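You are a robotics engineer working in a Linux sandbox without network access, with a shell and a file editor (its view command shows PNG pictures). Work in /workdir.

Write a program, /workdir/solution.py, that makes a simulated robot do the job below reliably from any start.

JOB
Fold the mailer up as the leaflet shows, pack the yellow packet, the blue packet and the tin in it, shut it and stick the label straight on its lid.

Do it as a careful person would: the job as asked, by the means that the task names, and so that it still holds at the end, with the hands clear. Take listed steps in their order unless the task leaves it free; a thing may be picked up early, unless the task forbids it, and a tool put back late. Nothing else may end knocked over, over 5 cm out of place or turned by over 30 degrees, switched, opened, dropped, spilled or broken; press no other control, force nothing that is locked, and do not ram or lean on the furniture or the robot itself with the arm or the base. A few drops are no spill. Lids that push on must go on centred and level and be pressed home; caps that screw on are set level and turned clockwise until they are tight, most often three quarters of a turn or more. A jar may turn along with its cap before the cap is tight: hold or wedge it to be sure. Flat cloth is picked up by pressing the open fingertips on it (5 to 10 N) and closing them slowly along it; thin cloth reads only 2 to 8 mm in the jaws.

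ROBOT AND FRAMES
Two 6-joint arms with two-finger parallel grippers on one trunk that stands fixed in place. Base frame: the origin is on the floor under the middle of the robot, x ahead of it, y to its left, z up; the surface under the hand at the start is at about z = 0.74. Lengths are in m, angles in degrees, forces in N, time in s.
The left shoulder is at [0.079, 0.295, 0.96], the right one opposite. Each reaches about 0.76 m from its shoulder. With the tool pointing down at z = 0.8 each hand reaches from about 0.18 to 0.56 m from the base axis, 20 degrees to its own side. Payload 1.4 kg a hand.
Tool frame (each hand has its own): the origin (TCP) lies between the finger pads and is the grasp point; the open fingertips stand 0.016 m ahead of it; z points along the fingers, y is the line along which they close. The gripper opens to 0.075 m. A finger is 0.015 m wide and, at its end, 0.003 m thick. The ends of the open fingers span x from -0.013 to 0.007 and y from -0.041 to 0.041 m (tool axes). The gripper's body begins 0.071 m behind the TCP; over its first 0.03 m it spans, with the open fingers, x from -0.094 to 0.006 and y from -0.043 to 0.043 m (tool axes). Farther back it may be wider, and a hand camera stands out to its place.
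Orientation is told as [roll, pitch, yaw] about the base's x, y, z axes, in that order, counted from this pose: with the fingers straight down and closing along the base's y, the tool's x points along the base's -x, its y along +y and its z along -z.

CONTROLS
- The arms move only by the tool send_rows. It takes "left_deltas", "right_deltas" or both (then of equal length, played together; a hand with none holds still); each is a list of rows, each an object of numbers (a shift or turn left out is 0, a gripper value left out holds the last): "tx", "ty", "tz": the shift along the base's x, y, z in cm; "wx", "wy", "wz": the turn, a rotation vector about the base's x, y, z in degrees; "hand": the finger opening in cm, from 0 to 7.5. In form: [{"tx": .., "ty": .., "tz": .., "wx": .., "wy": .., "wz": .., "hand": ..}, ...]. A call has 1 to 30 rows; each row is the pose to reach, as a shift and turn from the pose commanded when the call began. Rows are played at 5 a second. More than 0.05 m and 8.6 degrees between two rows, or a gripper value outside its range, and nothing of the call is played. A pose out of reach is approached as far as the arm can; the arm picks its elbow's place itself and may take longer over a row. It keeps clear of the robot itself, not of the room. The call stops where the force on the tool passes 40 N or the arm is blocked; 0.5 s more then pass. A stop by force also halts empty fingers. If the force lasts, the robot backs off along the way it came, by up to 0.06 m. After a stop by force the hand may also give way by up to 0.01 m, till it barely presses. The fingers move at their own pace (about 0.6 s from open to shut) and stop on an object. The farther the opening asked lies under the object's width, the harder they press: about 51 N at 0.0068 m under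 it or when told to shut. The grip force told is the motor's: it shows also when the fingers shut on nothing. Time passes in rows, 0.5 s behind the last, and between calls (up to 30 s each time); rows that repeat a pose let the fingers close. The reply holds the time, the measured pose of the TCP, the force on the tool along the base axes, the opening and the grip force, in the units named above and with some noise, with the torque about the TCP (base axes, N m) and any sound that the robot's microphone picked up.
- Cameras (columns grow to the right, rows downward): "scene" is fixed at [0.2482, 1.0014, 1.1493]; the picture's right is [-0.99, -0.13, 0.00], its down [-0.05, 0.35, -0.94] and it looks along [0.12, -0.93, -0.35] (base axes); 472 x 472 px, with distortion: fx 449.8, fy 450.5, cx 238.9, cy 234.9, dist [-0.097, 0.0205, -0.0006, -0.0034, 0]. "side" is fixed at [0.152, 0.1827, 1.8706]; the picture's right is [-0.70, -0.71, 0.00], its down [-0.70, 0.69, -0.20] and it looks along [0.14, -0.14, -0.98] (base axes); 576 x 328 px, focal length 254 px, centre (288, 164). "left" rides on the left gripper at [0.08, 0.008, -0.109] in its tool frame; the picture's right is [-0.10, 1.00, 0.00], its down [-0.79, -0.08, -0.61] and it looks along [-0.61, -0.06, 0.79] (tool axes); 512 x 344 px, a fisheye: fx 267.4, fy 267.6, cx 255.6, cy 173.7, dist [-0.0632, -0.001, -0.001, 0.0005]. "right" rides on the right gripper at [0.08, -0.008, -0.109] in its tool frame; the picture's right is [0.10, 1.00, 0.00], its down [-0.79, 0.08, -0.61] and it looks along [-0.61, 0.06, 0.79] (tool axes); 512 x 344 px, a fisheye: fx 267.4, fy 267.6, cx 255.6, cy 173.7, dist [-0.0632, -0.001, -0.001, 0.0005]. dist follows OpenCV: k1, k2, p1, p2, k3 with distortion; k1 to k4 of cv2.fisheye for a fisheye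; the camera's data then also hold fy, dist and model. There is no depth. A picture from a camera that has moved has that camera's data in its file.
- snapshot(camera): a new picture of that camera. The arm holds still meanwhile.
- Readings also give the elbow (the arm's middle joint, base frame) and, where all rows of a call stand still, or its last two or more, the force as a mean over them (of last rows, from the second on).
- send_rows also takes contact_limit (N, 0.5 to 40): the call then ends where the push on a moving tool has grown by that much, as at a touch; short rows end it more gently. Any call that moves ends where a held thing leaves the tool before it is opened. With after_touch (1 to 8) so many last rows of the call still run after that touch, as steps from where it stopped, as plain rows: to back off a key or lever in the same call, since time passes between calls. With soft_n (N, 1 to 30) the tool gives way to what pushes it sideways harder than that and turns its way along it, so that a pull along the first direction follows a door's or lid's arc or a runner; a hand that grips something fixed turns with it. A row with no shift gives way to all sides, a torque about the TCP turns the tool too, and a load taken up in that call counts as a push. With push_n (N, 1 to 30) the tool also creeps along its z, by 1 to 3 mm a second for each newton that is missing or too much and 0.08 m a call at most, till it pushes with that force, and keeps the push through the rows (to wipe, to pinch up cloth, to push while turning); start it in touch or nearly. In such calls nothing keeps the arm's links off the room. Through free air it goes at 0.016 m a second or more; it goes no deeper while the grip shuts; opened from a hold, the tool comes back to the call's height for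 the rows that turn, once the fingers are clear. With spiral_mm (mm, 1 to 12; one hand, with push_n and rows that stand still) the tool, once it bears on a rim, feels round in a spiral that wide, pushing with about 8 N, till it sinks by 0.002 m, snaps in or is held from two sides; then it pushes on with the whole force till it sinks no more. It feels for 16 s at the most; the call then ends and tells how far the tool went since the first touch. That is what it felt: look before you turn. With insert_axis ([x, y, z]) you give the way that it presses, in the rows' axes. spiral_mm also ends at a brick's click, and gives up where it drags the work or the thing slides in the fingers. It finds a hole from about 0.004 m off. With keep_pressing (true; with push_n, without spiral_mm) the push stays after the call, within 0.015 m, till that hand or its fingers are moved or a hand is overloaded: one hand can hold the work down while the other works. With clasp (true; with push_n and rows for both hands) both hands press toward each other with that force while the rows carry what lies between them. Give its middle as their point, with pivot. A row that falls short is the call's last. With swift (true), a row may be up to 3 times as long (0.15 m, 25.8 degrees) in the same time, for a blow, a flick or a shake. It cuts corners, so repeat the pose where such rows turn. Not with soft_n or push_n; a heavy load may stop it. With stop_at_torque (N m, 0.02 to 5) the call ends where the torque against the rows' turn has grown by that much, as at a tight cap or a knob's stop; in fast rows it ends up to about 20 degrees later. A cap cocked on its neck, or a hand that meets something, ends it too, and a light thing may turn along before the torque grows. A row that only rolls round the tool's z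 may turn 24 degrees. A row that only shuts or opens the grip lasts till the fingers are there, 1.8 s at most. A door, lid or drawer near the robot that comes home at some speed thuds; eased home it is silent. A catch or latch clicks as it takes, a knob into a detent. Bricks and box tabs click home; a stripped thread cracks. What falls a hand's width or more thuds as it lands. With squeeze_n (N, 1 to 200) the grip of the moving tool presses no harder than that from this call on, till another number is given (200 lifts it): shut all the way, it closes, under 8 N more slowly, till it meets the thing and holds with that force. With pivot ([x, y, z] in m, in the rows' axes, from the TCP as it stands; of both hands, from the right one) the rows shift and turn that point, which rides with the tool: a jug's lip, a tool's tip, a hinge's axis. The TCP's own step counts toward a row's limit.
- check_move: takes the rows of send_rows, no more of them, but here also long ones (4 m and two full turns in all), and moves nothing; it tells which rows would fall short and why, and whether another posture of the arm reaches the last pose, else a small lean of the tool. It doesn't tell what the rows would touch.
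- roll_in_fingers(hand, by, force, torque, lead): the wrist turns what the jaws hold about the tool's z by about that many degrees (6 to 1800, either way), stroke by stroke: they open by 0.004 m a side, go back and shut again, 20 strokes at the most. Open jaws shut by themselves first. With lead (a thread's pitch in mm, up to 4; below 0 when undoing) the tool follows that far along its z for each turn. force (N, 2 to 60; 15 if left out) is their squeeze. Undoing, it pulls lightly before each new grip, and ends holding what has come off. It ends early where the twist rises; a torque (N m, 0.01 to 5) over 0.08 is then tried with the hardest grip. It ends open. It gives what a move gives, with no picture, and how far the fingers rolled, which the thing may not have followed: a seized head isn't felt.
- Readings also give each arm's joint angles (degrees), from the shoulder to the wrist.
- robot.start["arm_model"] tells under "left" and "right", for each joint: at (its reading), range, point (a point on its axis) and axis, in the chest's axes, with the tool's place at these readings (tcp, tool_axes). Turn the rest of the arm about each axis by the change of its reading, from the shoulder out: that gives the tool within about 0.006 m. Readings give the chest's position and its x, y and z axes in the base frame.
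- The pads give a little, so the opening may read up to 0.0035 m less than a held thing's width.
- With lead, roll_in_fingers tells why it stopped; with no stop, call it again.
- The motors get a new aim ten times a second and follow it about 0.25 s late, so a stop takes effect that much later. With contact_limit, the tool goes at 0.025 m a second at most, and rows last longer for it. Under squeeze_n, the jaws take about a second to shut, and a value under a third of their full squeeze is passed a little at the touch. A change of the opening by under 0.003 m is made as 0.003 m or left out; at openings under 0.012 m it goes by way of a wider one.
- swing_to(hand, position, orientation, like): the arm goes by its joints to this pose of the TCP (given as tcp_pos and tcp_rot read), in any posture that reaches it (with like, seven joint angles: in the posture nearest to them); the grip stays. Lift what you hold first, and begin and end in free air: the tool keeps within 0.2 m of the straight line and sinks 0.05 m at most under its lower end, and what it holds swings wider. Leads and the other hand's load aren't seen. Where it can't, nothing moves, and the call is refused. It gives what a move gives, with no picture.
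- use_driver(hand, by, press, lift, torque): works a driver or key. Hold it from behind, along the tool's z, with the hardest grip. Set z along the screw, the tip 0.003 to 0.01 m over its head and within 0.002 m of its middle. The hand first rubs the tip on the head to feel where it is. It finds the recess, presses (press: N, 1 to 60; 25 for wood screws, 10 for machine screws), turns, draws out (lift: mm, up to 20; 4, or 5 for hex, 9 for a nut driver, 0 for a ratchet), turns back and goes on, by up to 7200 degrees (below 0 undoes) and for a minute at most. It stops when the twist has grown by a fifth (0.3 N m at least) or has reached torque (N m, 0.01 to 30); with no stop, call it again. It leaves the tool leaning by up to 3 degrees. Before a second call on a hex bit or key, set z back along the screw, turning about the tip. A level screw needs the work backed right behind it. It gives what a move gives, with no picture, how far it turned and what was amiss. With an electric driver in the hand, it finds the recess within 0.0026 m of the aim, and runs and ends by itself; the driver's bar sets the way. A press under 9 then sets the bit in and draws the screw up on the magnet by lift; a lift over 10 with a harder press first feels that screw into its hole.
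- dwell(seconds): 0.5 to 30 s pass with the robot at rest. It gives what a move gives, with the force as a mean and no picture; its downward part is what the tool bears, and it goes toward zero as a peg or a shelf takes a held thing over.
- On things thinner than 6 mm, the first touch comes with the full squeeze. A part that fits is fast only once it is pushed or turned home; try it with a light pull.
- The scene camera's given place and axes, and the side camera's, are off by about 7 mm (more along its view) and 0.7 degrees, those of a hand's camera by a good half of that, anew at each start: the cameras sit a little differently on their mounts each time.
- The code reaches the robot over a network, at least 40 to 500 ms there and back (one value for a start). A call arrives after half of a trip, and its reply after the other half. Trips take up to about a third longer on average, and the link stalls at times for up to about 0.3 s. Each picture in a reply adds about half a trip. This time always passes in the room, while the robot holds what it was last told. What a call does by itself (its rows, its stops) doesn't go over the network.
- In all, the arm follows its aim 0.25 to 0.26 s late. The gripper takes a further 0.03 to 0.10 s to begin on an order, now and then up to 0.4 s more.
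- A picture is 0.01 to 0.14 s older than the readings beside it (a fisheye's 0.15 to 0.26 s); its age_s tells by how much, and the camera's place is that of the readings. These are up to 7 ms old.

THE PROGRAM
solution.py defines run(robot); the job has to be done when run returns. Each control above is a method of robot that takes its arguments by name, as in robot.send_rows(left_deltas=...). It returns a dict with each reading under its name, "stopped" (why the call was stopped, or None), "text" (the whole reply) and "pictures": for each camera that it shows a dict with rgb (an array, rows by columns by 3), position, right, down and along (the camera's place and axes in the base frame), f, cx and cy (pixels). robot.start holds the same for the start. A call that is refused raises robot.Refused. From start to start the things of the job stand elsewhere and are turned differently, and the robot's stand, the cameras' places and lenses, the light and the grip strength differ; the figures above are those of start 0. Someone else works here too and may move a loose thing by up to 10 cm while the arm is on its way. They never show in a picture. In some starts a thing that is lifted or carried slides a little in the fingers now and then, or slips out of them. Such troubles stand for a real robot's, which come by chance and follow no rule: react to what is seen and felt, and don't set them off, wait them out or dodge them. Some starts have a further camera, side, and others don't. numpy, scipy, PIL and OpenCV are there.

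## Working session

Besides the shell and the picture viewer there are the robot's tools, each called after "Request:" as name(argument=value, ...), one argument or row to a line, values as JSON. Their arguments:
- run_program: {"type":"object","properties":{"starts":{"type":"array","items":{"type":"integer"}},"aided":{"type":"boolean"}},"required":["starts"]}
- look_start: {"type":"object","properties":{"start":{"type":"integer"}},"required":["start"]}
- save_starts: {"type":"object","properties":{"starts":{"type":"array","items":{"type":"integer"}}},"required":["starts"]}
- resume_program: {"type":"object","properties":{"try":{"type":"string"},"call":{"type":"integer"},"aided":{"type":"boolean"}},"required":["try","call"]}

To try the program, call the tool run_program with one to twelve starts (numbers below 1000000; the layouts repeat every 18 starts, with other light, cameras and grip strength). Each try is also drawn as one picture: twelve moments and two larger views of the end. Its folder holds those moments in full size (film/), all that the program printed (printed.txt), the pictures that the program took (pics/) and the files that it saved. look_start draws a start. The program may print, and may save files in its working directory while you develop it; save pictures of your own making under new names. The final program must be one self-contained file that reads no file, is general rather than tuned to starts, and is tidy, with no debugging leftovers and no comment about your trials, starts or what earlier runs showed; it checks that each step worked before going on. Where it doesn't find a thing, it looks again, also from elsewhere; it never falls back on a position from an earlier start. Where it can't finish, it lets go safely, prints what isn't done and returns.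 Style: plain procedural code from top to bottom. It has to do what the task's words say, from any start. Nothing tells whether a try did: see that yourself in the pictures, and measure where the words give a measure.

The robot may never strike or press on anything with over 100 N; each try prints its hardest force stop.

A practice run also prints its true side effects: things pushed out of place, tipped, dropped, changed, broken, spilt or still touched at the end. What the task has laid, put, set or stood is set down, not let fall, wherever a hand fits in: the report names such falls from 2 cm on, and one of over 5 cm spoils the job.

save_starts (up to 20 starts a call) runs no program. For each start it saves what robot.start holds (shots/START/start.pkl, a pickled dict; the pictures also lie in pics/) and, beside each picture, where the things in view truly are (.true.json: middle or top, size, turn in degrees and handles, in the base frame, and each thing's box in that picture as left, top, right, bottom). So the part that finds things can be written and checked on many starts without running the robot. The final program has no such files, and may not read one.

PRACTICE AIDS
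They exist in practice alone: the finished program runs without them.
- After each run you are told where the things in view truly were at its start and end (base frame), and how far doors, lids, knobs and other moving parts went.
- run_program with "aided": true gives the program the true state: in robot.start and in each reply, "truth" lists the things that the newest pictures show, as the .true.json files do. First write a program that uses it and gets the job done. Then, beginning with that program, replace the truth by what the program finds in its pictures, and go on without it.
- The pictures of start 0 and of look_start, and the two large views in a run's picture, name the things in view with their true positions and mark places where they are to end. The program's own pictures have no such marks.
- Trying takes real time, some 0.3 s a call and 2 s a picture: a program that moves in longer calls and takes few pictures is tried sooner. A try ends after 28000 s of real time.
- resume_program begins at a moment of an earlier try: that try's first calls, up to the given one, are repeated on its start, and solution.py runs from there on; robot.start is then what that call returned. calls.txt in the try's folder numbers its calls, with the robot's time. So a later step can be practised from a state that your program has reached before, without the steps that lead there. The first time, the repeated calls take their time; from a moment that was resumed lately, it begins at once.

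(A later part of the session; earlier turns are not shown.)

Request:
run_program(
  starts=[201,204,206,208,209,214,215,219,224,227,232,205],
  aided=true,
)

```text
start 201: the program ran to its end; ended at 1139 s after 628 calls; force stops 0; side effects: none; picture: runs/084_start201/film.png
truly, at the start (base frame, m): mailer middle [0.441, -0.024, 0.741], turned -92.0 degrees; packet middle [0.436, 0.342, 0.748], turned -122.0 degrees; mailer inside top [0.445, -0.024, 0.743], turned -92.0 degrees; packet middle [0.651, 0.35, 0.748], turned 132.0 degrees; tin middle [0.702, 0.217, 0.748], turned -32.0 degrees; label middle [0.467, -0.389, 0.815], turned -78.0 degrees; mailer right front ear middle [0.347, -0.132, 0.741], turned to -0.0 degrees (shut 90.0, open 0.0); mailer front wall middle [0.351, -0.021, 0.741], turned to -0.0 degrees (shut 90.0, open 0.0); mailer right outer wall middle [0.436, -0.152, 0.741], turned to -0.0 degrees (shut 90.0, open 0.0); mailer right wall top middle [0.434, -0.191, 0.741], turned to 0.0 degrees (shut 90.0, open 0.0); mailer right inner wall middle [0.433, -0.231, 0.741], turned to 0.0 degrees (shut 90.0, open 0.0); mailer left front ear middle [0.356, 0.091, 0.741], turned to -0.0 degrees (shut 90.0, open 0.0); mailer right back ear middle [0.526, -0.139, 0.741], turned to 0.0 degrees (shut 90.0, open 0.0); mailer left wall top middle [0.447, 0.143, 0.741], turned to 0.0 degrees (shut 90.0, open 0.0); mailer left inner wall middle [0.448, 0.182, 0.741], turned to 0.0 degrees (shut 90.0, open 0.0); mailer back wall middle [0.531, -0.028, 0.741], turned to -0.0 degrees (shut 90.0, open 0.0)
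truly, at the end (base frame, m): mailer middle [0.47, -0.083, 0.741], turned -76.0 degrees; packet middle [0.468, -0.083, 0.751], turned 106.0 degrees; mailer inside top [0.474, -0.082, 0.743], turned -76.0 degrees; packet middle [0.467, -0.082, 0.767], turned 106.0 degrees; tin middle [0.468, -0.083, 0.783], turned -74.0 degrees; label middle [0.472, -0.1, 0.814], turned -76.0 degrees; label feeder middle [0.504, -0.381, 0.777], turned -78.0 degrees; mailer right wall top middle [0.492, -0.168, 0.815], turned to 89.3 degrees (shut 90.0, open 0.0); mailer right outer wall middle [0.493, -0.171, 0.778], turned to 89.6 degrees (shut 90.0, open 0.0); mailer right inner wall middle [0.491, -0.164, 0.779], turned to 90.1 degrees (shut 90.0, open 0.0); mailer right lid wing middle [0.491, -0.157, 0.785], turned to 96.3 degrees (shut 90.0, open 0.0); mailer right back ear middle [0.52, -0.161, 0.776], turned to 89.5 degrees (shut 90.0, open 0.0); mailer front wall middle [0.418, -0.096, 0.778], turned to 89.3 degrees (shut 90.0, open 0.0); mailer tuck flap middle [0.42, -0.096, 0.777], turned to 88.2 degrees (shut 90.0, open 0.0); mailer lid middle [0.47, -0.083, 0.812], turned to 91.5 degrees (shut 90.0, open 0.0); mailer left wall top middle [0.449, 0.002, 0.815], turned to 86.9 degrees (shut 90.0, open 0.0)
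truly, parts that move: mailer right front ear turns from 90 (shut) to 0 (open) degrees: -0 at the start, -14.1 to 165.6 on the way, 89.5 at the end; mailer front wall turns from 90 (shut) to 0 (open) degrees: -0 at the start, -0 to 142.5 on the way, 89.3 at the end; mailer right outer wall turns from 90 (shut) to 0 (open) degrees: -0 at the start, -0.2 to 90.4 on the way, 89.6 at the end; mailer right wall top turns from 90 (shut) to 0 (open) degrees: 0 at the start, 0 to 94.8 on the way, 89.3 at the end; mailer right inner wall turns from 90 (shut) to 0 (open) degrees: 0 at the start, 0 to 108.7 on the way, 90.1 at the end; mailer left front ear turns from 90 (shut) to 0 (open) degrees: -0 at the start, -14.1 to 164.9 on the way, 89.5 at the end; mailer right back ear turns from 90 (shut) to 0 (open) degrees: 0 at the start, -8.5 to 165 on the way, 89.5 at the end; mailer left wall top turns from 90 (shut) to 0 (open) degrees: 0 at the start, 0 to 99 on the way, 86.9 at the end
['The mailer is folded, packed, shut and labelled.'] t 1138.9

start 204: the program ran to its end; ended at 1093 s after 611 calls; force stops 0; side effects: none; picture: runs/084_start204/film.png
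truly, at the start (base frame, m): mailer middle [0.408, -0.07, 0.741], turned -80.0 degrees; packet middle [0.382, 0.315, 0.748], turned 112.0 degrees; mailer inside top [0.412, -0.069, 0.743], turned -80.0 degrees; packet middle [0.492, 0.283, 0.748], turned -97.0 degrees; tin middle [0.547, 0.143, 0.748], turned -142.0 degrees; label middle [0.513, -0.341, 0.815], turned -91.0 degrees; mailer front wall middle [0.319, -0.085, 0.741], turned to -0.0 degrees (shut 90.0, open 0.0); mailer right front ear middle [0.34, -0.195, 0.741], turned to -0.0 degrees (shut 90.0, open 0.0); mailer left front ear middle [0.301, 0.025, 0.741], turned to -0.0 degrees (shut 90.0, open 0.0); mailer right outer wall middle [0.43, -0.196, 0.741], turned to -0.0 degrees (shut 90.0, open 0.0); mailer left inner wall middle [0.373, 0.133, 0.741], turned to 0.0 degrees (shut 90.0, open 0.0); mailer left outer wall middle [0.386, 0.056, 0.741], turned to -0.0 degrees (shut 90.0, open 0.0); mailer left wall top middle [0.38, 0.095, 0.741], turned to 0.0 degrees (shut 90.0, open 0.0); mailer back wall middle [0.498, -0.055, 0.741], turned to -0.0 degrees (shut 90.0, open 0.0); mailer right wall top middle [0.437, -0.235, 0.741], turned to 0.0 degrees (shut 90.0, open 0.0); mailer right back ear middle [0.515, -0.165, 0.741], turned to 0.0 degrees (shut 90.0, open 0.0)
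truly, at the end (base frame, m): mailer middle [0.466, -0.051, 0.741], turned -68.0 degrees; packet middle [0.464, -0.049, 0.751], turned 113.0 degrees; mailer inside top [0.469, -0.049, 0.743], turned -68.0 degrees; packet middle [0.463, -0.051, 0.767], turned -68.0 degrees; label middle [0.471, -0.062, 0.814], turned -68.0 degrees; label feeder middle [0.551, -0.342, 0.777], turned -91.0 degrees; mailer right front ear middle [0.471, -0.144, 0.777], turned to 89.5 degrees (shut 90.0, open 0.0); mailer right wall top middle [0.499, -0.132, 0.815], turned to 89.6 degrees (shut 90.0, open 0.0); mailer right outer wall middle [0.5, -0.135, 0.778], turned to 89.6 degrees (shut 90.0, open 0.0); mailer right inner wall middle [0.498, -0.129, 0.779], turned to 89.8 degrees (shut 90.0, open 0.0); mailer right lid wing middle [0.497, -0.121, 0.785], turned to 97.0 degrees (shut 90.0, open 0.0); mailer front wall middle [0.415, -0.072, 0.778], turned to 89.3 degrees (shut 90.0, open 0.0); mailer tuck flap middle [0.418, -0.071, 0.777], turned to 88.2 degrees (shut 90.0, open 0.0); mailer right back ear middle [0.526, -0.121, 0.776], turned to 89.5 degrees (shut 90.0, open 0.0); mailer lid middle [0.466, -0.051, 0.812], turned to 91.5 degrees (shut 90.0, open 0.0); mailer left wall top middle [0.432, 0.03, 0.815], turned to 88.3 degrees (shut 90.0, open 0.0)
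truly, parts that move: mailer front wall turns from 90 (shut) to 0 (open) degrees: -0 at the start, -0 to 141.5 on the way, 89.3 at the end; mailer right front ear turns from 90 (shut) to 0 (open) degrees: -0 at the start, -10.6 to 166.1 on the way, 89.5 at the end; mailer left front ear turns from 90 (shut) to 0 (open) degrees: -0 at the start, -10.6 to 166.2 on the way, 89.5 at the end; mailer right outer wall turns from 90 (shut) to 0 (open) degrees: -0 at the start, -0.1 to 90.4 on the way, 89.6 at the end; mailer left inner wall turns from 90 (shut) to 0 (open) degrees: 0 at the start, 0 to 111.3 on the way, 91.1 at the end; mailer left outer wall turns from 90 (shut) to 0 (open) degrees: -0 at the start, -0.1 to 90.4 on the way, 89.6 at the end; mailer left wall top turns from 90 (shut) to 0 (open) degrees: 0 at the start, 0 to 98.9 on the way, 88.3 at the end; mailer back wall turns from 90 (shut) to 0 (open) degrees: -0 at the start, -0 to 141.4 on the way, 91 at the end
['The mailer is folded, packed, shut and labelled.'] t 1092.8

start 206: the program ran to its end; ended at 697 s after 338 calls; force stops 0; side effects: none; picture: runs/084_start206/film.png
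truly, at the start (base frame, m): mailer middle [0.429, 0.017, 0.741], turned -66.0 degrees; packet middle [0.655, 0.414, 0.748], turned -53.0 degrees; mailer inside top [0.433, 0.019, 0.743], turned -66.0 degrees; packet middle [0.39, 0.353, 0.748], turned 107.0 degrees; tin middle [0.636, 0.297, 0.748], turned -7.0 degrees; label middle [0.315, -0.349, 0.815], turned -78.0 degrees; mailer left inner wall middle [0.346, 0.206, 0.741], turned to 0.0 degrees (shut 90.0, open 0.0); mailer front wall middle [0.347, -0.019, 0.741], turned to -0.0 degrees (shut 90.0, open 0.0); mailer right front ear middle [0.392, -0.121, 0.741], turned to -0.0 degrees (shut 90.0, open 0.0); mailer left wall top middle [0.362, 0.17, 0.741], turned to 0.0 degrees (shut 90.0, open 0.0); mailer left outer wall middle [0.378, 0.134, 0.741], turned to -0.0 degrees (shut 90.0, open 0.0); mailer right outer wall middle [0.48, -0.1, 0.741], turned to -0.0 degrees (shut 90.0, open 0.0); mailer left front ear middle [0.303, 0.083, 0.741], turned to -0.0 degrees (shut 90.0, open 0.0); mailer right wall top middle [0.496, -0.136, 0.741], turned to 0.0 degrees (shut 90.0, open 0.0); mailer left back ear middle [0.466, 0.155, 0.741], turned to 0.0 degrees (shut 90.0, open 0.0); mailer right inner wall middle [0.512, -0.172, 0.741], turned to 0.0 degrees (shut 90.0, open 0.0)
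truly, at the end (base frame, m): mailer middle [0.435, 0.181, 0.741], turned -74.0 degrees; packet middle [0.456, 0.545, 0.748], turned 76.0 degrees; mailer inside top [0.439, 0.183, 0.743], turned -74.0 degrees; packet middle [0.299, 0.542, 0.748], turned 76.0 degrees; tin middle [0.376, 0.543, 0.748], turned 76.0 degrees; label middle [0.315, -0.349, 0.815], turned -78.0 degrees; label feeder middle [0.352, -0.341, 0.777], turned -78.0 degrees; mailer left lid wing middle [0.474, 0.304, 0.865], turned to -1.4 degrees (shut 90.0, open 0.0); mailer left front ear middle [0.342, 0.27, 0.775], turned to -0.9 degrees (shut 90.0, open 0.0); mailer left inner wall middle [0.377, 0.38, 0.743], turned to 0.9 degrees (shut 90.0, open 0.0); mailer left wall top middle [0.388, 0.342, 0.742], turned to 0.8 degrees (shut 90.0, open 0.0); mailer tuck flap middle [0.513, 0.204, 0.95], turned to 0.5 degrees (shut 90.0, open 0.0); mailer left back ear middle [0.461, 0.305, 0.776], turned to -0.8 degrees (shut 90.0, open 0.0); mailer left outer wall middle [0.399, 0.304, 0.741], turned to -0.0 degrees (shut 90.0, open 0.0); mailer lid middle [0.503, 0.201, 0.866], turned to 1.2 degrees (shut 90.0, open 0.0); mailer front wall middle [0.373, 0.163, 0.776], turned to 72.9 degrees (shut 90.0, open 0.0)
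truly, parts that move: mailer left inner wall turns from 90 (shut) to 0 (open) degrees: 0 at the start, 0 to 0.9 on the way, 0.9 at the end; mailer front wall turns from 90 (shut) to 0 (open) degrees: -0 at the start, -0 to 141.2 on the way, 72.9 at the end; mailer right front ear turns from 90 (shut) to 0 (open) degrees: -0 at the start, -12.1 to 166.2 on the way, 94.4 at the end; mailer left wall top turns from 90 (shut) to 0 (open) degrees: 0 at the start, 0 to 0.8 on the way, 0.8 at the end; mailer left outer wall turns from 90 (shut) to 0 (open) degrees: -0 at the start, -0.2 to 0.2 on the way, -0 at the end; mailer right outer wall turns from 90 (shut) to 0 (open) degrees: -0 at the start, -0.2 to 63.9 on the way, 10.2 at the end; mailer left front ear turns from 90 (shut) to 0 (open) degrees: -0 at the start, -12.1 to 0.1 on the way, -0.9 at the end; mailer right wall top turns from 90 (shut) to 0 (open) degrees: 0 at the start, 0 to 114.8 on the way, 66.5 at the end
["Stopped because the right wall's tabs did not go home. Not done: the side walls, packing, the lid's flaps, shutting, the label."] t 696.6

start 208: the program ran to its end; ended at 1024 s after 587 calls; force stops 0; side effects: none; picture: runs/084_start208/film.png
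truly, at the start (base frame, m): mailer middle [0.318, 0.043, 0.741], turned -89.0 degrees; packet middle [0.545, 0.334, 0.748], turned -162.0 degrees; mailer inside top [0.322, 0.043, 0.743], turned -89.0 degrees; packet middle [0.43, 0.455, 0.748], turned -149.0 degrees; tin middle [0.568, 0.236, 0.748], turned 177.0 degrees; label middle [0.268, -0.288, 0.815], turned -102.0 degrees; mailer front wall middle [0.228, 0.041, 0.741], turned to -0.0 degrees (shut 90.0, open 0.0); mailer right front ear middle [0.23, -0.07, 0.741], turned to -0.0 degrees (shut 90.0, open 0.0); mailer left inner wall middle [0.315, 0.249, 0.741], turned to 0.0 degrees (shut 90.0, open 0.0); mailer right outer wall middle [0.32, -0.085, 0.741], turned to -0.0 degrees (shut 90.0, open 0.0); mailer left wall top middle [0.315, 0.21, 0.741], turned to 0.0 degrees (shut 90.0, open 0.0); mailer right wall top middle [0.32, -0.125, 0.741], turned to 0.0 degrees (shut 90.0, open 0.0); mailer left outer wall middle [0.316, 0.17, 0.741], turned to -0.0 degrees (shut 90.0, open 0.0); mailer right back ear middle [0.409, -0.067, 0.741], turned to 0.0 degrees (shut 90.0, open 0.0); mailer back wall middle [0.408, 0.044, 0.741], turned to -0.0 degrees (shut 90.0, open 0.0); mailer right inner wall middle [0.321, -0.164, 0.741], turned to 0.0 degrees (shut 90.0, open 0.0)
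truly, at the end (base frame, m): mailer middle [0.443, -0.071, 0.741], turned -83.0 degrees; packet middle [0.439, -0.069, 0.751], turned 98.0 degrees; mailer inside top [0.447, -0.07, 0.743], turned -83.0 degrees; tin middle [0.437, -0.065, 0.783], turned 99.0 degrees; label middle [0.448, -0.083, 0.814], turned -83.0 degrees; label feeder middle [0.305, -0.296, 0.777], turned -102.0 degrees; mailer right wall top middle [0.453, -0.158, 0.815], turned to 89.4 degrees (shut 90.0, open 0.0); mailer right front ear middle [0.423, -0.162, 0.777], turned to 89.5 degrees (shut 90.0, open 0.0); mailer right outer wall middle [0.454, -0.161, 0.778], turned to 89.6 degrees (shut 90.0, open 0.0); mailer right inner wall middle [0.453, -0.154, 0.779], turned to 90.0 degrees (shut 90.0, open 0.0); mailer right lid wing middle [0.454, -0.147, 0.785], turned to 95.4 degrees (shut 90.0, open 0.0); mailer front wall middle [0.389, -0.077, 0.778], turned to 89.3 degrees (shut 90.0, open 0.0); mailer tuck flap middle [0.392, -0.077, 0.777], turned to 88.3 degrees (shut 90.0, open 0.0); mailer lid middle [0.443, -0.071, 0.812], turned to 91.3 degrees (shut 90.0, open 0.0)
truly, parts that move: mailer front wall turns from 90 (shut) to 0 (open) degrees: -0 at the start, -0 to 141.6 on the way, 89.3 at the end; mailer right front ear turns from 90 (shut) to 0 (open) degrees: -0 at the start, -11.7 to 166.6 on the way, 89.5 at the end; mailer left inner wall turns from 90 (shut) to 0 (open) degrees: 0 at the start, -0.1 to 111.4 on the way, 91.3 at the end; mailer right outer wall turns from 90 (shut) to 0 (open) degrees: -0 at the start, -0.1 to 90.4 on the way, 89.6 at the end; mailer left wall top turns from 90 (shut) to 0 (open) degrees: 0 at the start, -0.1 to 99.1 on the way, 88.2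 at the end; mailer right wall top turns from 90 (shut) to 0 (open) degrees: 0 at the start, 0 to 92.9 on the way, 89.4 at the end; mailer left outer wall turns from 90 (shut) to 0 (open) degrees: -0 at the start, -0.1 to 90.4 on the way, 89.6 at the end; mailer right back ear turns from 90 (shut) to 0 (open) degrees: 0 at the start, -11.5 to 163.3 on the way, 89.5 at the end
['The mailer is folded, packed, shut and labelled.'] t 1023.1

start 209: the program ran to its end; ended at 1112 s after 630 calls; force stops 0; side effects: none; picture: runs/084_start209/film.png
truly, at the start (base frame, m): mailer middle [0.533, -0.013, 0.741], turned 61.0 degrees; packet middle [0.494, 0.351, 0.748], turned 68.0 degrees; mailer inside top [0.53, -0.011, 0.743], turned 61.0 degrees; packet middle [0.715, 0.333, 0.748], turned 73.0 degrees; tin middle [0.676, 0.488, 0.748], turned 86.0 degrees; label middle [0.467, -0.322, 0.815], turned -115.0 degrees; mailer left lid wing middle [0.325, -0.019, 0.741], turned to 0.0 degrees (shut 90.0, open 0.0); mailer left back ear middle [0.401, -0.067, 0.741], turned to 0.0 degrees (shut 90.0, open 0.0); mailer left wall top middle [0.452, -0.159, 0.741], turned to 0.0 degrees (shut 90.0, open 0.0); mailer left outer wall middle [0.471, -0.124, 0.741], turned to -0.0 degrees (shut 90.0, open 0.0); mailer left inner wall middle [0.433, -0.193, 0.741], turned to 0.0 degrees (shut 90.0, open 0.0); mailer lid middle [0.377, 0.075, 0.741], turned to -0.0 degrees (shut 90.0, open 0.0); mailer back wall middle [0.454, 0.031, 0.741], turned to -0.0 degrees (shut 90.0, open 0.0); mailer tuck flap middle [0.302, 0.116, 0.741], turned to -0.0 degrees (shut 90.0, open 0.0); mailer left front ear middle [0.557, -0.153, 0.741], turned to -0.0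 degrees (shut 90.0, open 0.0); mailer right lid wing middle [0.429, 0.167, 0.741], turned to 0.0 degrees (shut 90.0, open 0.0)
truly, at the end (base frame, m): mailer middle [0.435, -0.065, 0.741], turned -83.0 degrees; packet middle [0.434, -0.066, 0.751], turned -81.0 degrees; mailer inside top [0.439, -0.065, 0.743], turned -83.0 degrees; packet middle [0.432, -0.066, 0.767], turned -82.0 degrees; tin middle [0.432, -0.064, 0.783], turned -81.0 degrees; label middle [0.433, -0.079, 0.814], turned -84.0 degrees; label feeder middle [0.502, -0.338, 0.777], turned -115.0 degrees; mailer right wall top middle [0.445, -0.153, 0.815], turned to 89.1 degrees (shut 90.0, open 0.0); mailer right front ear middle [0.415, -0.156, 0.777], turned to 89.5 degrees (shut 90.0, open 0.0); mailer right outer wall middle [0.446, -0.156, 0.778], turned to 89.6 degrees (shut 90.0, open 0.0); mailer right inner wall middle [0.445, -0.149, 0.779], turned to 90.4 degrees (shut 90.0, open 0.0); mailer right lid wing middle [0.446, -0.141, 0.785], turned to 96.1 degrees (shut 90.0, open 0.0); mailer right back ear middle [0.474, -0.149, 0.776], turned to 89.5 degrees (shut 90.0, open 0.0); mailer front wall middle [0.381, -0.072, 0.778], turned to 89.3 degrees (shut 90.0, open 0.0); mailer tuck flap middle [0.384, -0.071, 0.777], turned to 88.2 degrees (shut 90.0, open 0.0); mailer lid middle [0.435, -0.065, 0.812], turned to 91.5 degrees (shut 90.0, open 0.0)
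truly, parts that move: mailer left lid wing turns from 90 (shut) to 0 (open) degrees: 0 at the start, -0.6 to 163.9 on the way, 93.7 at the end; mailer left back ear turns from 90 (shut) to 0 (open) degrees: 0 at the start, -7.5 to 166.5 on the way, 89.5 at the end; mailer left wall top turns from 90 (shut) to 0 (open) degrees: 0 at the start, 0 to 98.4 on the way, 87.7 at the end; mailer left outer wall turns from 90 (shut) to 0 (open) degrees: -0 at the start, -0.3 to 90.4 on the way, 89.6 at the end; mailer left inner wall turns from 90 (shut) to 0 (open) degrees: 0 at the start, 0 to 105.4 on the way, 91.7 at the end; mailer lid turns from 90 (shut) to 0 (open) degrees: -0 at the start, -49.2 to 91.5 on the way, 91.5 at the end; mailer back wall turns from 90 (shut) to 0 (open) degrees: -0 at the start, -0.1 to 139.9 on the way, 91 at the end; mailer tuck flap turns from 90 (shut) to 0 (open) degrees: -0 at the start, -0.8 to 137.6 on the way, 88.2 at the end
['The mailer is folded, packed, shut and labelled.'] t 1111.5

start 214: the program ran to its end; ended at 1089 s after 606 calls; force stops 0; side effects: none; picture: runs/084_start214/film.png
truly, at the start (base frame, m): mailer middle [0.341, 0.116, 0.741], turned -55.0 degrees; packet middle [0.309, 0.427, 0.748], turned 106.0 degrees; mailer inside top [0.345, 0.118, 0.743], turned -55.0 degrees; packet middle [0.395, 0.484, 0.748], turned -99.0 degrees; tin middle [0.527, 0.416, 0.748], turned 35.0 degrees; label middle [0.425, -0.234, 0.815], turned -127.0 degrees; mailer right front ear middle [0.331, -0.027, 0.741], turned to -0.0 degrees (shut 90.0, open 0.0); mailer front wall middle [0.267, 0.065, 0.741], turned to -0.0 degrees (shut 90.0, open 0.0); mailer right outer wall middle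 [0.414, 0.011, 0.741], turned to -0.0 degrees (shut 90.0, open 0.0); mailer right wall top middle [0.436, -0.022, 0.741], turned to 0.0 degrees (shut 90.0, open 0.0); mailer left front ear middle [0.205, 0.157, 0.741], turned to -0.0 degrees (shut 90.0, open 0.0); mailer right inner wall middle [0.459, -0.054, 0.741], turned to 0.0 degrees (shut 90.0, open 0.0); mailer right back ear middle [0.478, 0.075, 0.741], turned to 0.0 degrees (shut 90.0, open 0.0); mailer back wall middle [0.416, 0.167, 0.741], turned to -0.0 degrees (shut 90.0, open 0.0); mailer left outer wall middle [0.269, 0.221, 0.741], turned to -0.0 degrees (shut 90.0, open 0.0); mailer left inner wall middle [0.224, 0.286, 0.741], turned to 0.0 degrees (shut 90.0, open 0.0)
truly, at the end (base frame, m): mailer middle [0.454, -0.022, 0.741], turned -69.0 degrees; packet middle [0.446, -0.023, 0.751], turned -68.0 degrees; packet middle [0.448, -0.022, 0.767], turned 112.0 degrees; tin middle [0.444, -0.022, 0.783], turned -68.0 degrees; label middle [0.464, -0.028, 0.814], turned -68.0 degrees; label feeder middle [0.455, -0.257, 0.777], turned -128.0 degrees; mailer right front ear middle [0.457, -0.114, 0.777], turned to 89.5 degrees (shut 90.0, open 0.0); mailer right wall top middle [0.485, -0.103, 0.815], turned to 88.6 degrees (shut 90.0, open 0.0); mailer right outer wall middle [0.486, -0.107, 0.778], turned to 89.6 degrees (shut 90.0, open 0.0); mailer right inner wall middle [0.484, -0.1, 0.779], turned to 90.8 degrees (shut 90.0, open 0.0); mailer right lid wing middle [0.483, -0.092, 0.785], turned to 96.6 degrees (shut 90.0, open 0.0); mailer right back ear middle [0.513, -0.093, 0.776], turned to 89.5 degrees (shut 90.0, open 0.0); mailer front wall middle [0.403, -0.041, 0.778], turned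 to 89.3 degrees (shut 90.0, open 0.0); mailer tuck flap middle [0.406, -0.04, 0.777], turned to 88.2 degrees (shut 90.0, open 0.0); mailer left wall top middle [0.423, 0.06, 0.815], turned to 87.6 degrees (shut 90.0, open 0.0); mailer lid middle [0.454, -0.021, 0.812], turned to 91.5 degrees (shut 90.0, open 0.0)
truly, parts that move: mailer right front ear turns from 90 (shut) to 0 (open) degrees: -0 at the start, -12.9 to 166.2 on the way, 89.5 at the end; mailer front wall turns from 90 (shut) to 0 (open) degrees: -0 at the start, -0 to 141.7 on the way, 89.3 at the end; mailer right outer wall turns from 90 (shut) to 0 (open) degrees: -0 at the start, -0.2 to 90.4 on the way, 89.6 at the end; mailer right wall top turns from 90 (shut) to 0 (open) degrees: 0 at the start, 0 to 92.8 on the way, 88.6 at the end; mailer left front ear turns from 90 (shut) to 0 (open) degrees: -0 at the start, -12.9 to 166.7 on the way, 89.5 at the end; mailer right inner wall turns from 90 (shut) to 0 (open) degrees: 0 at the start, 0 to 111.4 on the way, 90.8 at the end; mailer right back ear turns from 90 (shut) to 0 (open) degrees: 0 at the start, -9.6 to 164.9 on the way, 89.5 at the end; mailer back wall turns from 90 (shut) to 0 (open) degrees: -0 at the start, -0.1 to 140.9 on the way, 91 at the end
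['The mailer is folded, packed, shut and labelled.'] t 1087.8

start 215: the program ran to its end; ended at 1180 s after 573 calls; force stops 0; side effects: none; picture: runs/084_start215/film.png
truly, at the start (base frame, m): mailer middle [0.535, 0.04, 0.741], turned 66.0 degrees; packet middle [0.366, 0.504, 0.748], turned 88.0 degrees; mailer inside top [0.531, 0.042, 0.743], turned 66.0 degrees; packet middle [0.497, 0.53, 0.748], turned 57.0 degrees; tin middle [0.667, 0.393, 0.748], turned 80.0 degrees; label middle [0.531, -0.322, 0.815], turned -107.0 degrees; mailer left lid wing middle [0.328, 0.016, 0.741], turned to 0.0 degrees (shut 90.0, open 0.0); mailer left back ear middle [0.408, -0.025, 0.741], turned to 0.0 degrees (shut 90.0, open 0.0); mailer right lid wing middle [0.415, 0.21, 0.741], turned to 0.0 degrees (shut 90.0, open 0.0); mailer tuck flap middle [0.293, 0.148, 0.741], turned to -0.0 degrees (shut 90.0, open 0.0); mailer lid middle [0.371, 0.114, 0.741], turned to -0.0 degrees (shut 90.0, open 0.0); mailer back wall middle [0.452, 0.077, 0.741], turned to -0.0 degrees (shut 90.0, open 0.0); mailer right back ear middle [0.499, 0.178, 0.741], turned to 0.0 degrees (shut 90.0, open 0.0); mailer left wall top middle [0.466, -0.113, 0.741], turned to 0.0 degrees (shut 90.0, open 0.0); mailer left outer wall middle [0.483, -0.076, 0.741], turned to -0.0 degrees (shut 90.0, open 0.0); mailer left inner wall middle [0.45, -0.148, 0.741], turned to 0.0 degrees (shut 90.0, open 0.0)
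truly, at the end (base frame, m): mailer middle [0.44, -0.069, 0.741], turned -82.0 degrees; packet middle [0.438, -0.068, 0.751], turned -80.0 degrees; mailer inside top [0.444, -0.068, 0.743], turned -82.0 degrees; packet middle [0.433, -0.073, 0.767], turned -81.0 degrees; tin middle [0.433, -0.069, 0.783], turned -80.0 degrees; label middle [0.443, -0.085, 0.814], turned -83.0 degrees; mailer right wall top middle [0.452, -0.156, 0.815], turned to 88.7 degrees (shut 90.0, open 0.0); label feeder middle [0.568, -0.333, 0.777], turned -107.0 degrees; mailer right front ear middle [0.422, -0.16, 0.777], turned to 89.5 degrees (shut 90.0, open 0.0); mailer right outer wall middle [0.453, -0.159, 0.778], turned to 89.6 degrees (shut 90.0, open 0.0); mailer right inner wall middle [0.452, -0.152, 0.779], turned to 90.8 degrees (shut 90.0, open 0.0); mailer right lid wing middle [0.453, -0.145, 0.785], turned to 94.8 degrees (shut 90.0, open 0.0); mailer right back ear middle [0.481, -0.151, 0.776], turned to 89.5 degrees (shut 90.0, open 0.0); mailer front wall middle [0.386, -0.076, 0.778], turned to 89.3 degrees (shut 90.0, open 0.0); mailer tuck flap middle [0.389, -0.076, 0.777], turned to 88.2 degrees (shut 90.0, open 0.0); mailer lid middle [0.44, -0.069, 0.812], turned to 91.5 degrees (shut 90.0, open 0.0)
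truly, parts that move: mailer left lid wing turns from 90 (shut) to 0 (open) degrees: 0 at the start, -1 to 163.6 on the way, 94.3 at the end; mailer left back ear turns from 90 (shut) to 0 (open) degrees: 0 at the start, -6.9 to 162.7 on the way, 89.5 at the end; mailer right lid wing turns from 90 (shut) to 0 (open) degrees: 0 at the start, -1.5 to 164.8 on the way, 94.8 at the end; mailer tuck flap turns from 90 (shut) to 0 (open) degrees: -0 at the start, -1.5 to 137.8 on the way, 88.2 at the end; mailer lid turns from 90 (shut) to 0 (open) degrees: -0 at the start, -46.9 to 91.5 on the way, 91.5 at the end; mailer back wall turns from 90 (shut) to 0 (open) degrees: -0 at the start, -0.1 to 139.6 on the way, 91 at the end; mailer right back ear turns from 90 (shut) to 0 (open) degrees: 0 at the start, -6.9 to 164 on the way, 89.5 at the end; mailer left wall top turns from 90 (shut) to 0 (open) degrees: 0 at the start, 0 to 99.1 on the way, 88 at the end
['The mailer is folded, packed, shut and labelled.'] t 1178.5

start 219: the program ran to its end; ended at 1248 s after 612 calls; force stops 0; side effects: none; picture: runs/084_start219/film.png
truly, at the start (base frame, m): mailer middle [0.441, -0.024, 0.741], turned -92.0 degrees; packet middle [0.436, 0.342, 0.748], turned -122.0 degrees; mailer inside top [0.445, -0.025, 0.743], turned -92.0 degrees; packet middle [0.651, 0.35, 0.748], turned 132.0 degrees; tin middle [0.702, 0.217, 0.748], turned -32.0 degrees; label middle [0.467, -0.389, 0.815], turned -78.0 degrees; mailer left inner wall middle [0.449, 0.182, 0.741], turned to 0.0 degrees (shut 90.0, open 0.0); mailer left front ear middle [0.356, 0.09, 0.741], turned to -0.0 degrees (shut 90.0, open 0.0); mailer left wall top middle [0.447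, 0.143, 0.741], turned to 0.0 degrees (shut 90.0, open 0.0); mailer left outer wall middle [0.446, 0.103, 0.741], turned to -0.0 degrees (shut 90.0, open 0.0); mailer right front ear middle [0.347, -0.132, 0.741], turned to -0.0 degrees (shut 90.0, open 0.0); mailer front wall middle [0.351, -0.021, 0.741], turned to -0.0 degrees (shut 90.0, open 0.0); mailer right outer wall middle [0.436, -0.152, 0.741], turned to -0.0 degrees (shut 90.0, open 0.0); mailer left back ear middle [0.534, 0.084, 0.741], turned to 0.0 degrees (shut 90.0, open 0.0); mailer right wall top middle [0.434, -0.192, 0.741], turned to 0.0 degrees (shut 90.0, open 0.0); mailer right inner wall middle [0.433, -0.231, 0.741], turned to 0.0 degrees (shut 90.0, open 0.0)
truly, at the end (base frame, m): mailer middle [0.476, -0.079, 0.741], turned -73.0 degrees; packet middle [0.474, -0.079, 0.751], turned 112.0 degrees; mailer inside top [0.48, -0.077, 0.743], turned -73.0 degrees; packet middle [0.476, -0.079, 0.767], turned 109.0 degrees; tin middle [0.474, -0.08, 0.783], turned -71.0 degrees; label middle [0.482, -0.09, 0.814], turned -73.0 degrees; label feeder middle [0.504, -0.382, 0.777], turned -78.0 degrees; mailer right wall top middle [0.502, -0.162, 0.815], turned to 89.0 degrees (shut 90.0, open 0.0); mailer right outer wall middle [0.503, -0.166, 0.778], turned to 89.6 degrees (shut 90.0, open 0.0); mailer right inner wall middle [0.5, -0.159, 0.779], turned to 90.5 degrees (shut 90.0, open 0.0); mailer right lid wing middle [0.5, -0.151, 0.785], turned to 97.1 degrees (shut 90.0, open 0.0); mailer front wall middle [0.424, -0.094, 0.778], turned to 89.3 degrees (shut 90.0, open 0.0); mailer tuck flap middle [0.427, -0.094, 0.777], turned to 88.2 degrees (shut 90.0, open 0.0); mailer right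 back ear middle [0.53, -0.154, 0.776], turned to 89.5 degrees (shut 90.0, open 0.0); mailer lid middle [0.476, -0.079, 0.812], turned to 91.5 degrees (shut 90.0, open 0.0); mailer left wall top middle [0.45, 0.005, 0.815], turned to 88.1 degrees (shut 90.0, open 0.0)
truly, parts that move: mailer left inner wall turns from 90 (shut) to 0 (open) degrees: 0 at the start, 0 to 110.6 on the way, 91.2 at the end; mailer left front ear turns from 90 (shut) to 0 (open) degrees: -0 at the start, -12.7 to 165.8 on the way, 89.5 at the end; mailer left wall top turns from 90 (shut) to 0 (open) degrees: 0 at the start, 0 to 99.1 on the way, 88.1 at the end; mailer left outer wall turns from 90 (shut) to 0 (open) degrees: -0 at the start, -0.6 to 90.4 on the way, 89.6 at the end; mailer right front ear turns from 90 (shut) to 0 (open) degrees: -0 at the start, -12.7 to 165.6 on the way, 89.5 at the end; mailer front wall turns from 90 (shut) to 0 (open) degrees: -0 at the start, -0 to 141.4 on the way, 89.3 at the end; mailer right outer wall turns from 90 (shut) to 0 (open) degrees: -0 at the start, -0.2 to 90.6 on the way, 89.6 at the end; mailer left back ear turns from 90 (shut) to 0 (open) degrees: 0 at the start, -9.1 to 171.7 on the way, 89.5 at the end
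['The mailer is folded, packed, shut and labelled.'] t 1246.0

start 224: the program ran to its end; ended at 1275 s after 615 calls; force stops 0; side effects: none; picture: runs/084_start224/film.png
truly, at the start (base frame, m): mailer middle [0.429, 0.017, 0.741], turned -66.0 degrees; packet middle [0.655, 0.414, 0.748], turned -53.0 degrees; mailer inside top [0.433, 0.018, 0.743], turned -66.0 degrees; packet middle [0.39, 0.353, 0.748], turned 107.0 degrees; tin middle [0.636, 0.297, 0.748], turned -7.0 degrees; label middle [0.314, -0.349, 0.815], turned -78.0 degrees; label feeder middle [0.352, -0.341, 0.777], turned -78.0 degrees; mailer left inner wall middle [0.346, 0.206, 0.741], turned to 0.0 degrees (shut 90.0, open 0.0); mailer left wall top middle [0.362, 0.17, 0.741], turned to 0.0 degrees (shut 90.0, open 0.0); mailer left outer wall middle [0.378, 0.134, 0.741], turned to -0.0 degrees (shut 90.0, open 0.0); mailer left back ear middle [0.466, 0.155, 0.741], turned to 0.0 degrees (shut 90.0, open 0.0); mailer left front ear middle [0.303, 0.083, 0.741], turned to -0.0 degrees (shut 90.0, open 0.0); mailer left lid wing middle [0.55, 0.186, 0.741], turned to 0.0 degrees (shut 90.0, open 0.0); mailer back wall middle [0.512, 0.053, 0.741], turned to -0.0 degrees (shut 90.0, open 0.0); mailer front wall middle [0.347, -0.019, 0.741], turned to -0.0 degrees (shut 90.0, open 0.0); mailer right front ear middle [0.392, -0.121, 0.741], turned to -0.0 degrees (shut 90.0, open 0.0)
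truly, at the end (base frame, m): mailer middle [0.459, -0.036, 0.741], turned -65.0 degrees; packet middle [0.453, -0.032, 0.751], turned -63.0 degrees; mailer inside top [0.462, -0.034, 0.743], turned -65.0 degrees; packet middle [0.452, -0.035, 0.767], turned -63.0 degrees; tin middle [0.451, -0.035, 0.783], turned -63.0 degrees; label middle [0.465, -0.047, 0.814], turned -65.0 degrees; label feeder middle [0.352, -0.341, 0.777], turned -78.0 degrees; mailer right front ear middle [0.468, -0.128, 0.777], turned to 89.5 degrees (shut 90.0, open 0.0); mailer right wall top middle [0.496, -0.115, 0.814], turned to 91.1 degrees (shut 90.0, open 0.0); mailer right outer wall middle [0.497, -0.118, 0.778], turned to 89.6 degrees (shut 90.0, open 0.0); mailer right inner wall middle [0.494, -0.112, 0.778], turned to 88.4 degrees (shut 90.0, open 0.0); mailer right lid wing middle [0.493, -0.103, 0.785], turned to 97.6 degrees (shut 90.0, open 0.0); mailer front wall middle [0.409, -0.058, 0.778], turned to 89.3 degrees (shut 90.0, open 0.0); mailer tuck flap middle [0.412, -0.057, 0.777], turned to 88.2 degrees (shut 90.0, open 0.0); mailer right back ear middle [0.522, -0.103, 0.776], turned to 89.5 degrees (shut 90.0, open 0.0); mailer lid middle [0.459, -0.035, 0.812], turned to 91.5 degrees (shut 90.0, open 0.0)
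truly, parts that move: mailer left inner wall turns from 90 (shut) to 0 (open) degrees: 0 at the start, 0 to 108 on the way, 91.3 at the end; mailer left wall top turns from 90 (shut) to 0 (open) degrees: 0 at the start, 0 to 98.8 on the way, 88.1 at the end; mailer left outer wall turns from 90 (shut) to 0 (open) degrees: -0 at the start, -0.1 to 90.4 on the way, 89.6 at the end; mailer left back ear turns from 90 (shut) to 0 (open) degrees: 0 at the start, -10.1 to 166 on the way, 89.5 at the end; mailer left front ear turns from 90 (shut) to 0 (open) degrees: -0 at the start, -9.6 to 166.7 on the way, 89.5 at the end; mailer left lid wing turns from 90 (shut) to 0 (open) degrees: 0 at the start, -1.1 to 163.7 on the way, 94.3 at the end; mailer back wall turns from 90 (shut) to 0 (open) degrees: -0 at the start, -0 to 141.1 on the way, 91 at the end; mailer front wall turns from 90 (shut) to 0 (open) degrees: -0 at the start, -0 to 140 on the way, 89.3 at the end
['The mailer is folded, packed, shut and labelled.'] t 1272.8

start 227: the program ran to its end; ended at 1259 s after 645 calls; force stops 1, the hardest at 40 N; side effects: none; picture: runs/084_start227/film.png
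truly, at the start (base frame, m): mailer middle [0.533, -0.013, 0.741], turned 61.0 degrees; packet middle [0.494, 0.351, 0.748], turned 68.0 degrees; mailer inside top [0.53, -0.011, 0.743], turned 61.0 degrees; packet middle [0.715, 0.333, 0.748], turned 73.0 degrees; tin middle [0.676, 0.488, 0.748], turned 86.0 degrees; label middle [0.467, -0.322, 0.815], turned -115.0 degrees; label feeder middle [0.502, -0.338, 0.777], turned -115.0 degrees; mailer left inner wall middle [0.433, -0.193, 0.741], turned to 0.0 degrees (shut 90.0, open 0.0); mailer left wall top middle [0.452, -0.159, 0.741], turned to 0.0 degrees (shut 90.0, open 0.0); mailer left outer wall middle [0.471, -0.124, 0.741], turned to -0.0 degrees (shut 90.0, open 0.0); mailer left back ear middle [0.401, -0.067, 0.741], turned to 0.0 degrees (shut 90.0, open 0.0); mailer left front ear middle [0.557, -0.153, 0.741], turned to -0.0 degrees (shut 90.0, open 0.0)
truly, at the end (base frame, m): mailer middle [0.452, -0.045, 0.741], turned -67.0 degrees; packet middle [0.447, -0.043, 0.751], turned -66.0 degrees; mailer inside top [0.456, -0.044, 0.743], turned -67.0 degrees; packet middle [0.444, -0.043, 0.767], turned -66.0 degrees; tin middle [0.446, -0.041, 0.783], turned -66.0 degrees; label middle [0.447, -0.058, 0.815], turned -67.0 degrees; label feeder middle [0.502, -0.338, 0.777], turned -115.0 degrees; mailer right front ear middle [0.458, -0.138, 0.777], turned to 89.5 degrees (shut 90.0, open 0.0); mailer right wall top middle [0.486, -0.126, 0.814], turned to 91.2 degrees (shut 90.0, open 0.0); mailer right outer wall middle [0.487, -0.129, 0.778], turned to 89.6 degrees (shut 90.0, open 0.0); mailer right inner wall middle [0.484, -0.123, 0.778], turned to 88.3 degrees (shut 90.0, open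 0.0); mailer right lid wing middle [0.483, -0.116, 0.786], turned to 94.6 degrees (shut 90.0, open 0.0); mailer front wall middle [0.402, -0.066, 0.778], turned to 89.4 degrees (shut 90.0, open 0.0); mailer tuck flap middle [0.405, -0.065, 0.779], turned to 89.1 degrees (shut 90.0, open 0.0); mailer right back ear middle [0.513, -0.115, 0.776], turned to 89.5 degrees (shut 90.0, open 0.0); mailer left wall top middle [0.418, 0.036, 0.815], turned to 89.7 degrees (shut 90.0, open 0.0)
truly, parts that move: mailer left inner wall turns from 90 (shut) to 0 (open) degrees: 0 at the start, 0 to 105.3 on the way, 89.8 at the end; mailer left wall top turns from 90 (shut) to 0 (open) degrees: 0 at the start, 0 to 98.6 on the way, 89.7 at the end; mailer left outer wall turns from 90 (shut) to 0 (open) degrees: -0 at the start, -0.4 to 90.3 on the way, 89.6 at the end; mailer left back ear turns from 90 (shut) to 0 (open) degrees: 0 at the start, -7.4 to 159.3 on the way, 89.5 at the end; mailer left front ear turns from 90 (shut) to 0 (open) degrees: -0 at the start, -8.7 to 166.3 on the way, 89.5 at the end; mailer right lid wing turns from 90 (shut) to 0 (open) degrees: 0 at the start, 0 to 165.2 on the way, 94.6 at the end; mailer tuck flap turns from 90 (shut) to 0 (open) degrees: -0 at the start, -0.1 to 138.7 on the way, 89.1 at the end; mailer lid turns from 90 (shut) to 0 (open) degrees: -0 at the start, -50.5 to 91.5 on the way, 90.6 at the end
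['The mailer is folded, packed, shut and labelled.'] t 1257.7

start 232: the program ran to its end; ended at 1070 s after 612 calls; force stops 0; side effects: none; picture: runs/084_start232/film.png
truly, at the start (base frame, m): mailer middle [0.341, 0.116, 0.741], turned -55.0 degrees; packet middle [0.309, 0.427, 0.748], turned 106.0 degrees; mailer inside top [0.345, 0.118, 0.743], turned -55.0 degrees; packet middle [0.395, 0.484, 0.748], turned -99.0 degrees; tin middle [0.527, 0.416, 0.748], turned 35.0 degrees; label middle [0.425, -0.234, 0.815], turned -127.0 degrees; mailer left inner wall middle [0.224, 0.286, 0.741], turned to 0.0 degrees (shut 90.0, open 0.0); mailer left wall top middle [0.246, 0.254, 0.741], turned to 0.0 degrees (shut 90.0, open 0.0); mailer right front ear middle [0.331, -0.027, 0.741], turned to -0.0 degrees (shut 90.0, open 0.0); mailer front wall middle [0.267, 0.065, 0.741], turned to -0.0 degrees (shut 90.0, open 0.0); mailer left outer wall middle [0.269, 0.221, 0.741], turned to -0.0 degrees (shut 90.0, open 0.0); mailer left back ear middle [0.351, 0.258, 0.741], turned to 0.0 degrees (shut 90.0, open 0.0); mailer right outer wall middle [0.414, 0.011, 0.741], turned to -0.0 degrees (shut 90.0, open 0.0); mailer left front ear middle [0.205, 0.157, 0.741], turned to -0.0 degrees (shut 90.0, open 0.0); mailer right wall top middle [0.436, -0.022, 0.741], turned to 0.0 degrees (shut 90.0, open 0.0); mailer left lid wing middle [0.428, 0.305, 0.741], turned to 0.0 degrees (shut 90.0, open 0.0)
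truly, at the end (base frame, m): mailer middle [0.431, -0.032, 0.741], turned -78.0 degrees; packet middle [0.427, -0.036, 0.751], turned -76.0 degrees; tin middle [0.425, -0.031, 0.783], turned -76.0 degrees; label middle [0.433, -0.047, 0.814], turned -79.0 degrees; label feeder middle [0.455, -0.257, 0.777], turned -127.0 degrees; mailer right wall top middle [0.448, -0.118, 0.815], turned to 88.7 degrees (shut 90.0, open 0.0); mailer right front ear middle [0.418, -0.124, 0.777], turned to 89.5 degrees (shut 90.0, open 0.0); mailer right outer wall middle [0.449, -0.121, 0.778], turned to 89.6 degrees (shut 90.0, open 0.0); mailer right inner wall middle [0.447, -0.114, 0.779], turned to 90.7 degrees (shut 90.0, open 0.0); mailer right lid wing middle [0.448, -0.107, 0.785], turned to 96.4 degrees (shut 90.0, open 0.0); mailer front wall middle [0.377, -0.043, 0.778], turned to 89.3 degrees (shut 90.0, open 0.0); mailer tuck flap middle [0.38, -0.043, 0.777], turned to 88.2 degrees (shut 90.0, open 0.0); mailer lid middle [0.431, -0.032, 0.812], turned to 91.5 degrees (shut 90.0, open 0.0); mailer left wall top middle [0.413, 0.054, 0.815], turned to 89.1 degrees (shut 90.0, open 0.0)
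truly, parts that move: mailer left inner wall turns from 90 (shut) to 0 (open) degrees: 0 at the start, 0 to 109.9 on the way, 90.3 at the end; mailer left wall top turns from 90 (shut) to 0 (open) degrees: 0 at the start, 0 to 98.6 on the way, 89.1 at the end; mailer right front ear turns from 90 (shut) to 0 (open) degrees: -0 at the start, -11.1 to 165.6 on the way, 89.5 at the end; mailer front wall turns from 90 (shut) to 0 (open) degrees: -0 at the start, -0 to 141.2 on the way, 89.3 at the end; mailer left outer wall turns from 90 (shut) to 0 (open) degrees: -0 at the start, -0.2 to 90.4 on the way, 89.6 at the end; mailer left back ear turns from 90 (shut) to 0 (open) degrees: 0 at the start, -7.6 to 165 on the way, 89.5 at the end; mailer right outer wall turns from 90 (shut) to 0 (open) degrees: -0 at the start, -0.2 to 90.4 on the way, 89.6 at the end; mailer left front ear turns from 90 (shut) to 0 (open) degrees: -0 at the start, -11.1 to 166.1 on the way, 89.5 at the end
['The mailer is folded, packed, shut and labelled.'] t 1069.6

start 205: the program ran to its end; ended at 982 s after 587 calls; force stops 0; side effects: none; picture: runs/084_start205/film.png
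truly, at the start (base frame, m): mailer middle [0.32, 0.102, 0.741], turned -121.0 degrees; packet middle [0.285, 0.443, 0.748], turned 44.0 degrees; mailer inside top [0.324, 0.1, 0.743], turned -121.0 degrees; packet middle [0.414, 0.452, 0.748], turned -63.0 degrees; tin middle [0.599, 0.262, 0.748], turned -149.0 degrees; label middle [0.261, -0.335, 0.815], turned -97.0 degrees; mailer right outer wall middle [0.255, -0.007, 0.741], turned to -0.0 degrees (shut 90.0, open 0.0); mailer left front ear middle [0.301, 0.243, 0.741], turned to -0.0 degrees (shut 90.0, open 0.0); mailer right wall top middle [0.234, -0.042, 0.741], turned to 0.0 degrees (shut 90.0, open 0.0); mailer right back ear middle [0.339, -0.039, 0.741], turned to 0.0 degrees (shut 90.0, open 0.0); mailer right front ear middle [0.187, 0.052, 0.741], turned to -0.0 degrees (shut 90.0, open 0.0); mailer right inner wall middle [0.214, -0.075, 0.741], turned to 0.0 degrees (shut 90.0, open 0.0); mailer back wall middle [0.398, 0.055, 0.741], turned to -0.0 degrees (shut 90.0, open 0.0); mailer front wall middle [0.243, 0.148, 0.741], turned to -0.0 degrees (shut 90.0, open 0.0); mailer left outer wall middle [0.386, 0.211, 0.741], turned to -0.0 degrees (shut 90.0, open 0.0); mailer left wall top middle [0.406, 0.245, 0.741], turned to 0.0 degrees (shut 90.0, open 0.0)
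truly, at the end (base frame, m): mailer middle [0.441, -0.05, 0.741], turned -82.0 degrees; packet middle [0.436, -0.051, 0.751], turned -78.0 degrees; mailer inside top [0.445, -0.05, 0.743], turned -82.0 degrees; packet middle [0.436, -0.053, 0.767], turned 101.0 degrees; tin middle [0.434, -0.049, 0.783], turned 102.0 degrees; label middle [0.439, -0.065, 0.814], turned -82.0 degrees; label feeder middle [0.298, -0.34, 0.777], turned -97.0 degrees; mailer right wall top middle [0.454, -0.137, 0.814], turned to 91.1 degrees (shut 90.0, open 0.0); mailer right front ear middle [0.424, -0.141, 0.777], turned to 89.5 degrees (shut 90.0, open 0.0); mailer right outer wall middle [0.454, -0.14, 0.778], turned to 89.6 degrees (shut 90.0, open 0.0); mailer right inner wall middle [0.453, -0.133, 0.778], turned to 88.3 degrees (shut 90.0, open 0.0); mailer right lid wing middle [0.454, -0.125, 0.785], turned to 97.5 degrees (shut 90.0, open 0.0); mailer right back ear middle [0.483, -0.133, 0.776], turned to 89.5 degrees (shut 90.0, open 0.0); mailer front wall middle [0.387, -0.058, 0.778], turned to 89.3 degrees (shut 90.0, open 0.0); mailer tuck flap middle [0.39, -0.058, 0.777], turned to 88.2 degrees (shut 90.0, open 0.0); mailer lid middle [0.441, -0.05, 0.812], turned to 91.5 degrees (shut 90.0, open 0.0)
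truly, parts that move: mailer right outer wall turns from 90 (shut) to 0 (open) degrees: -0 at the start, -0.1 to 90.4 on the way, 89.6 at the end; mailer left front ear turns from 90 (shut) to 0 (open) degrees: -0 at the start, -13.1 to 166.2 on the way, 89.5 at the end; mailer right wall top turns from 90 (shut) to 0 (open) degrees: 0 at the start, 0 to 94.4 on the way, 91.1 at the end; mailer right back ear turns from 90 (shut) to 0 (open) degrees: 0 at the start, -10.5 to 166.9 on the way, 89.5 at the end; mailer right front ear turns from 90 (shut) to 0 (open) degrees: -0 at the start, -13.1 to 166.4 on the way, 89.5 at the end; mailer right inner wall turns from 90 (shut) to 0 (open) degrees: 0 at the start, 0 to 111.2 on the way, 88.3 at the end; mailer back wall turns from 90 (shut) to 0 (open) degrees: -0 at the start, -0.1 to 141.3 on the way, 91 at the end; mailer front wall turns from 90 (shut) to 0 (open) degrees: -0 at the start, -0 to 142.1 on the way, 89.3 at the end
['The mailer is folded, packed, shut and labelled.'] t 982.0
```

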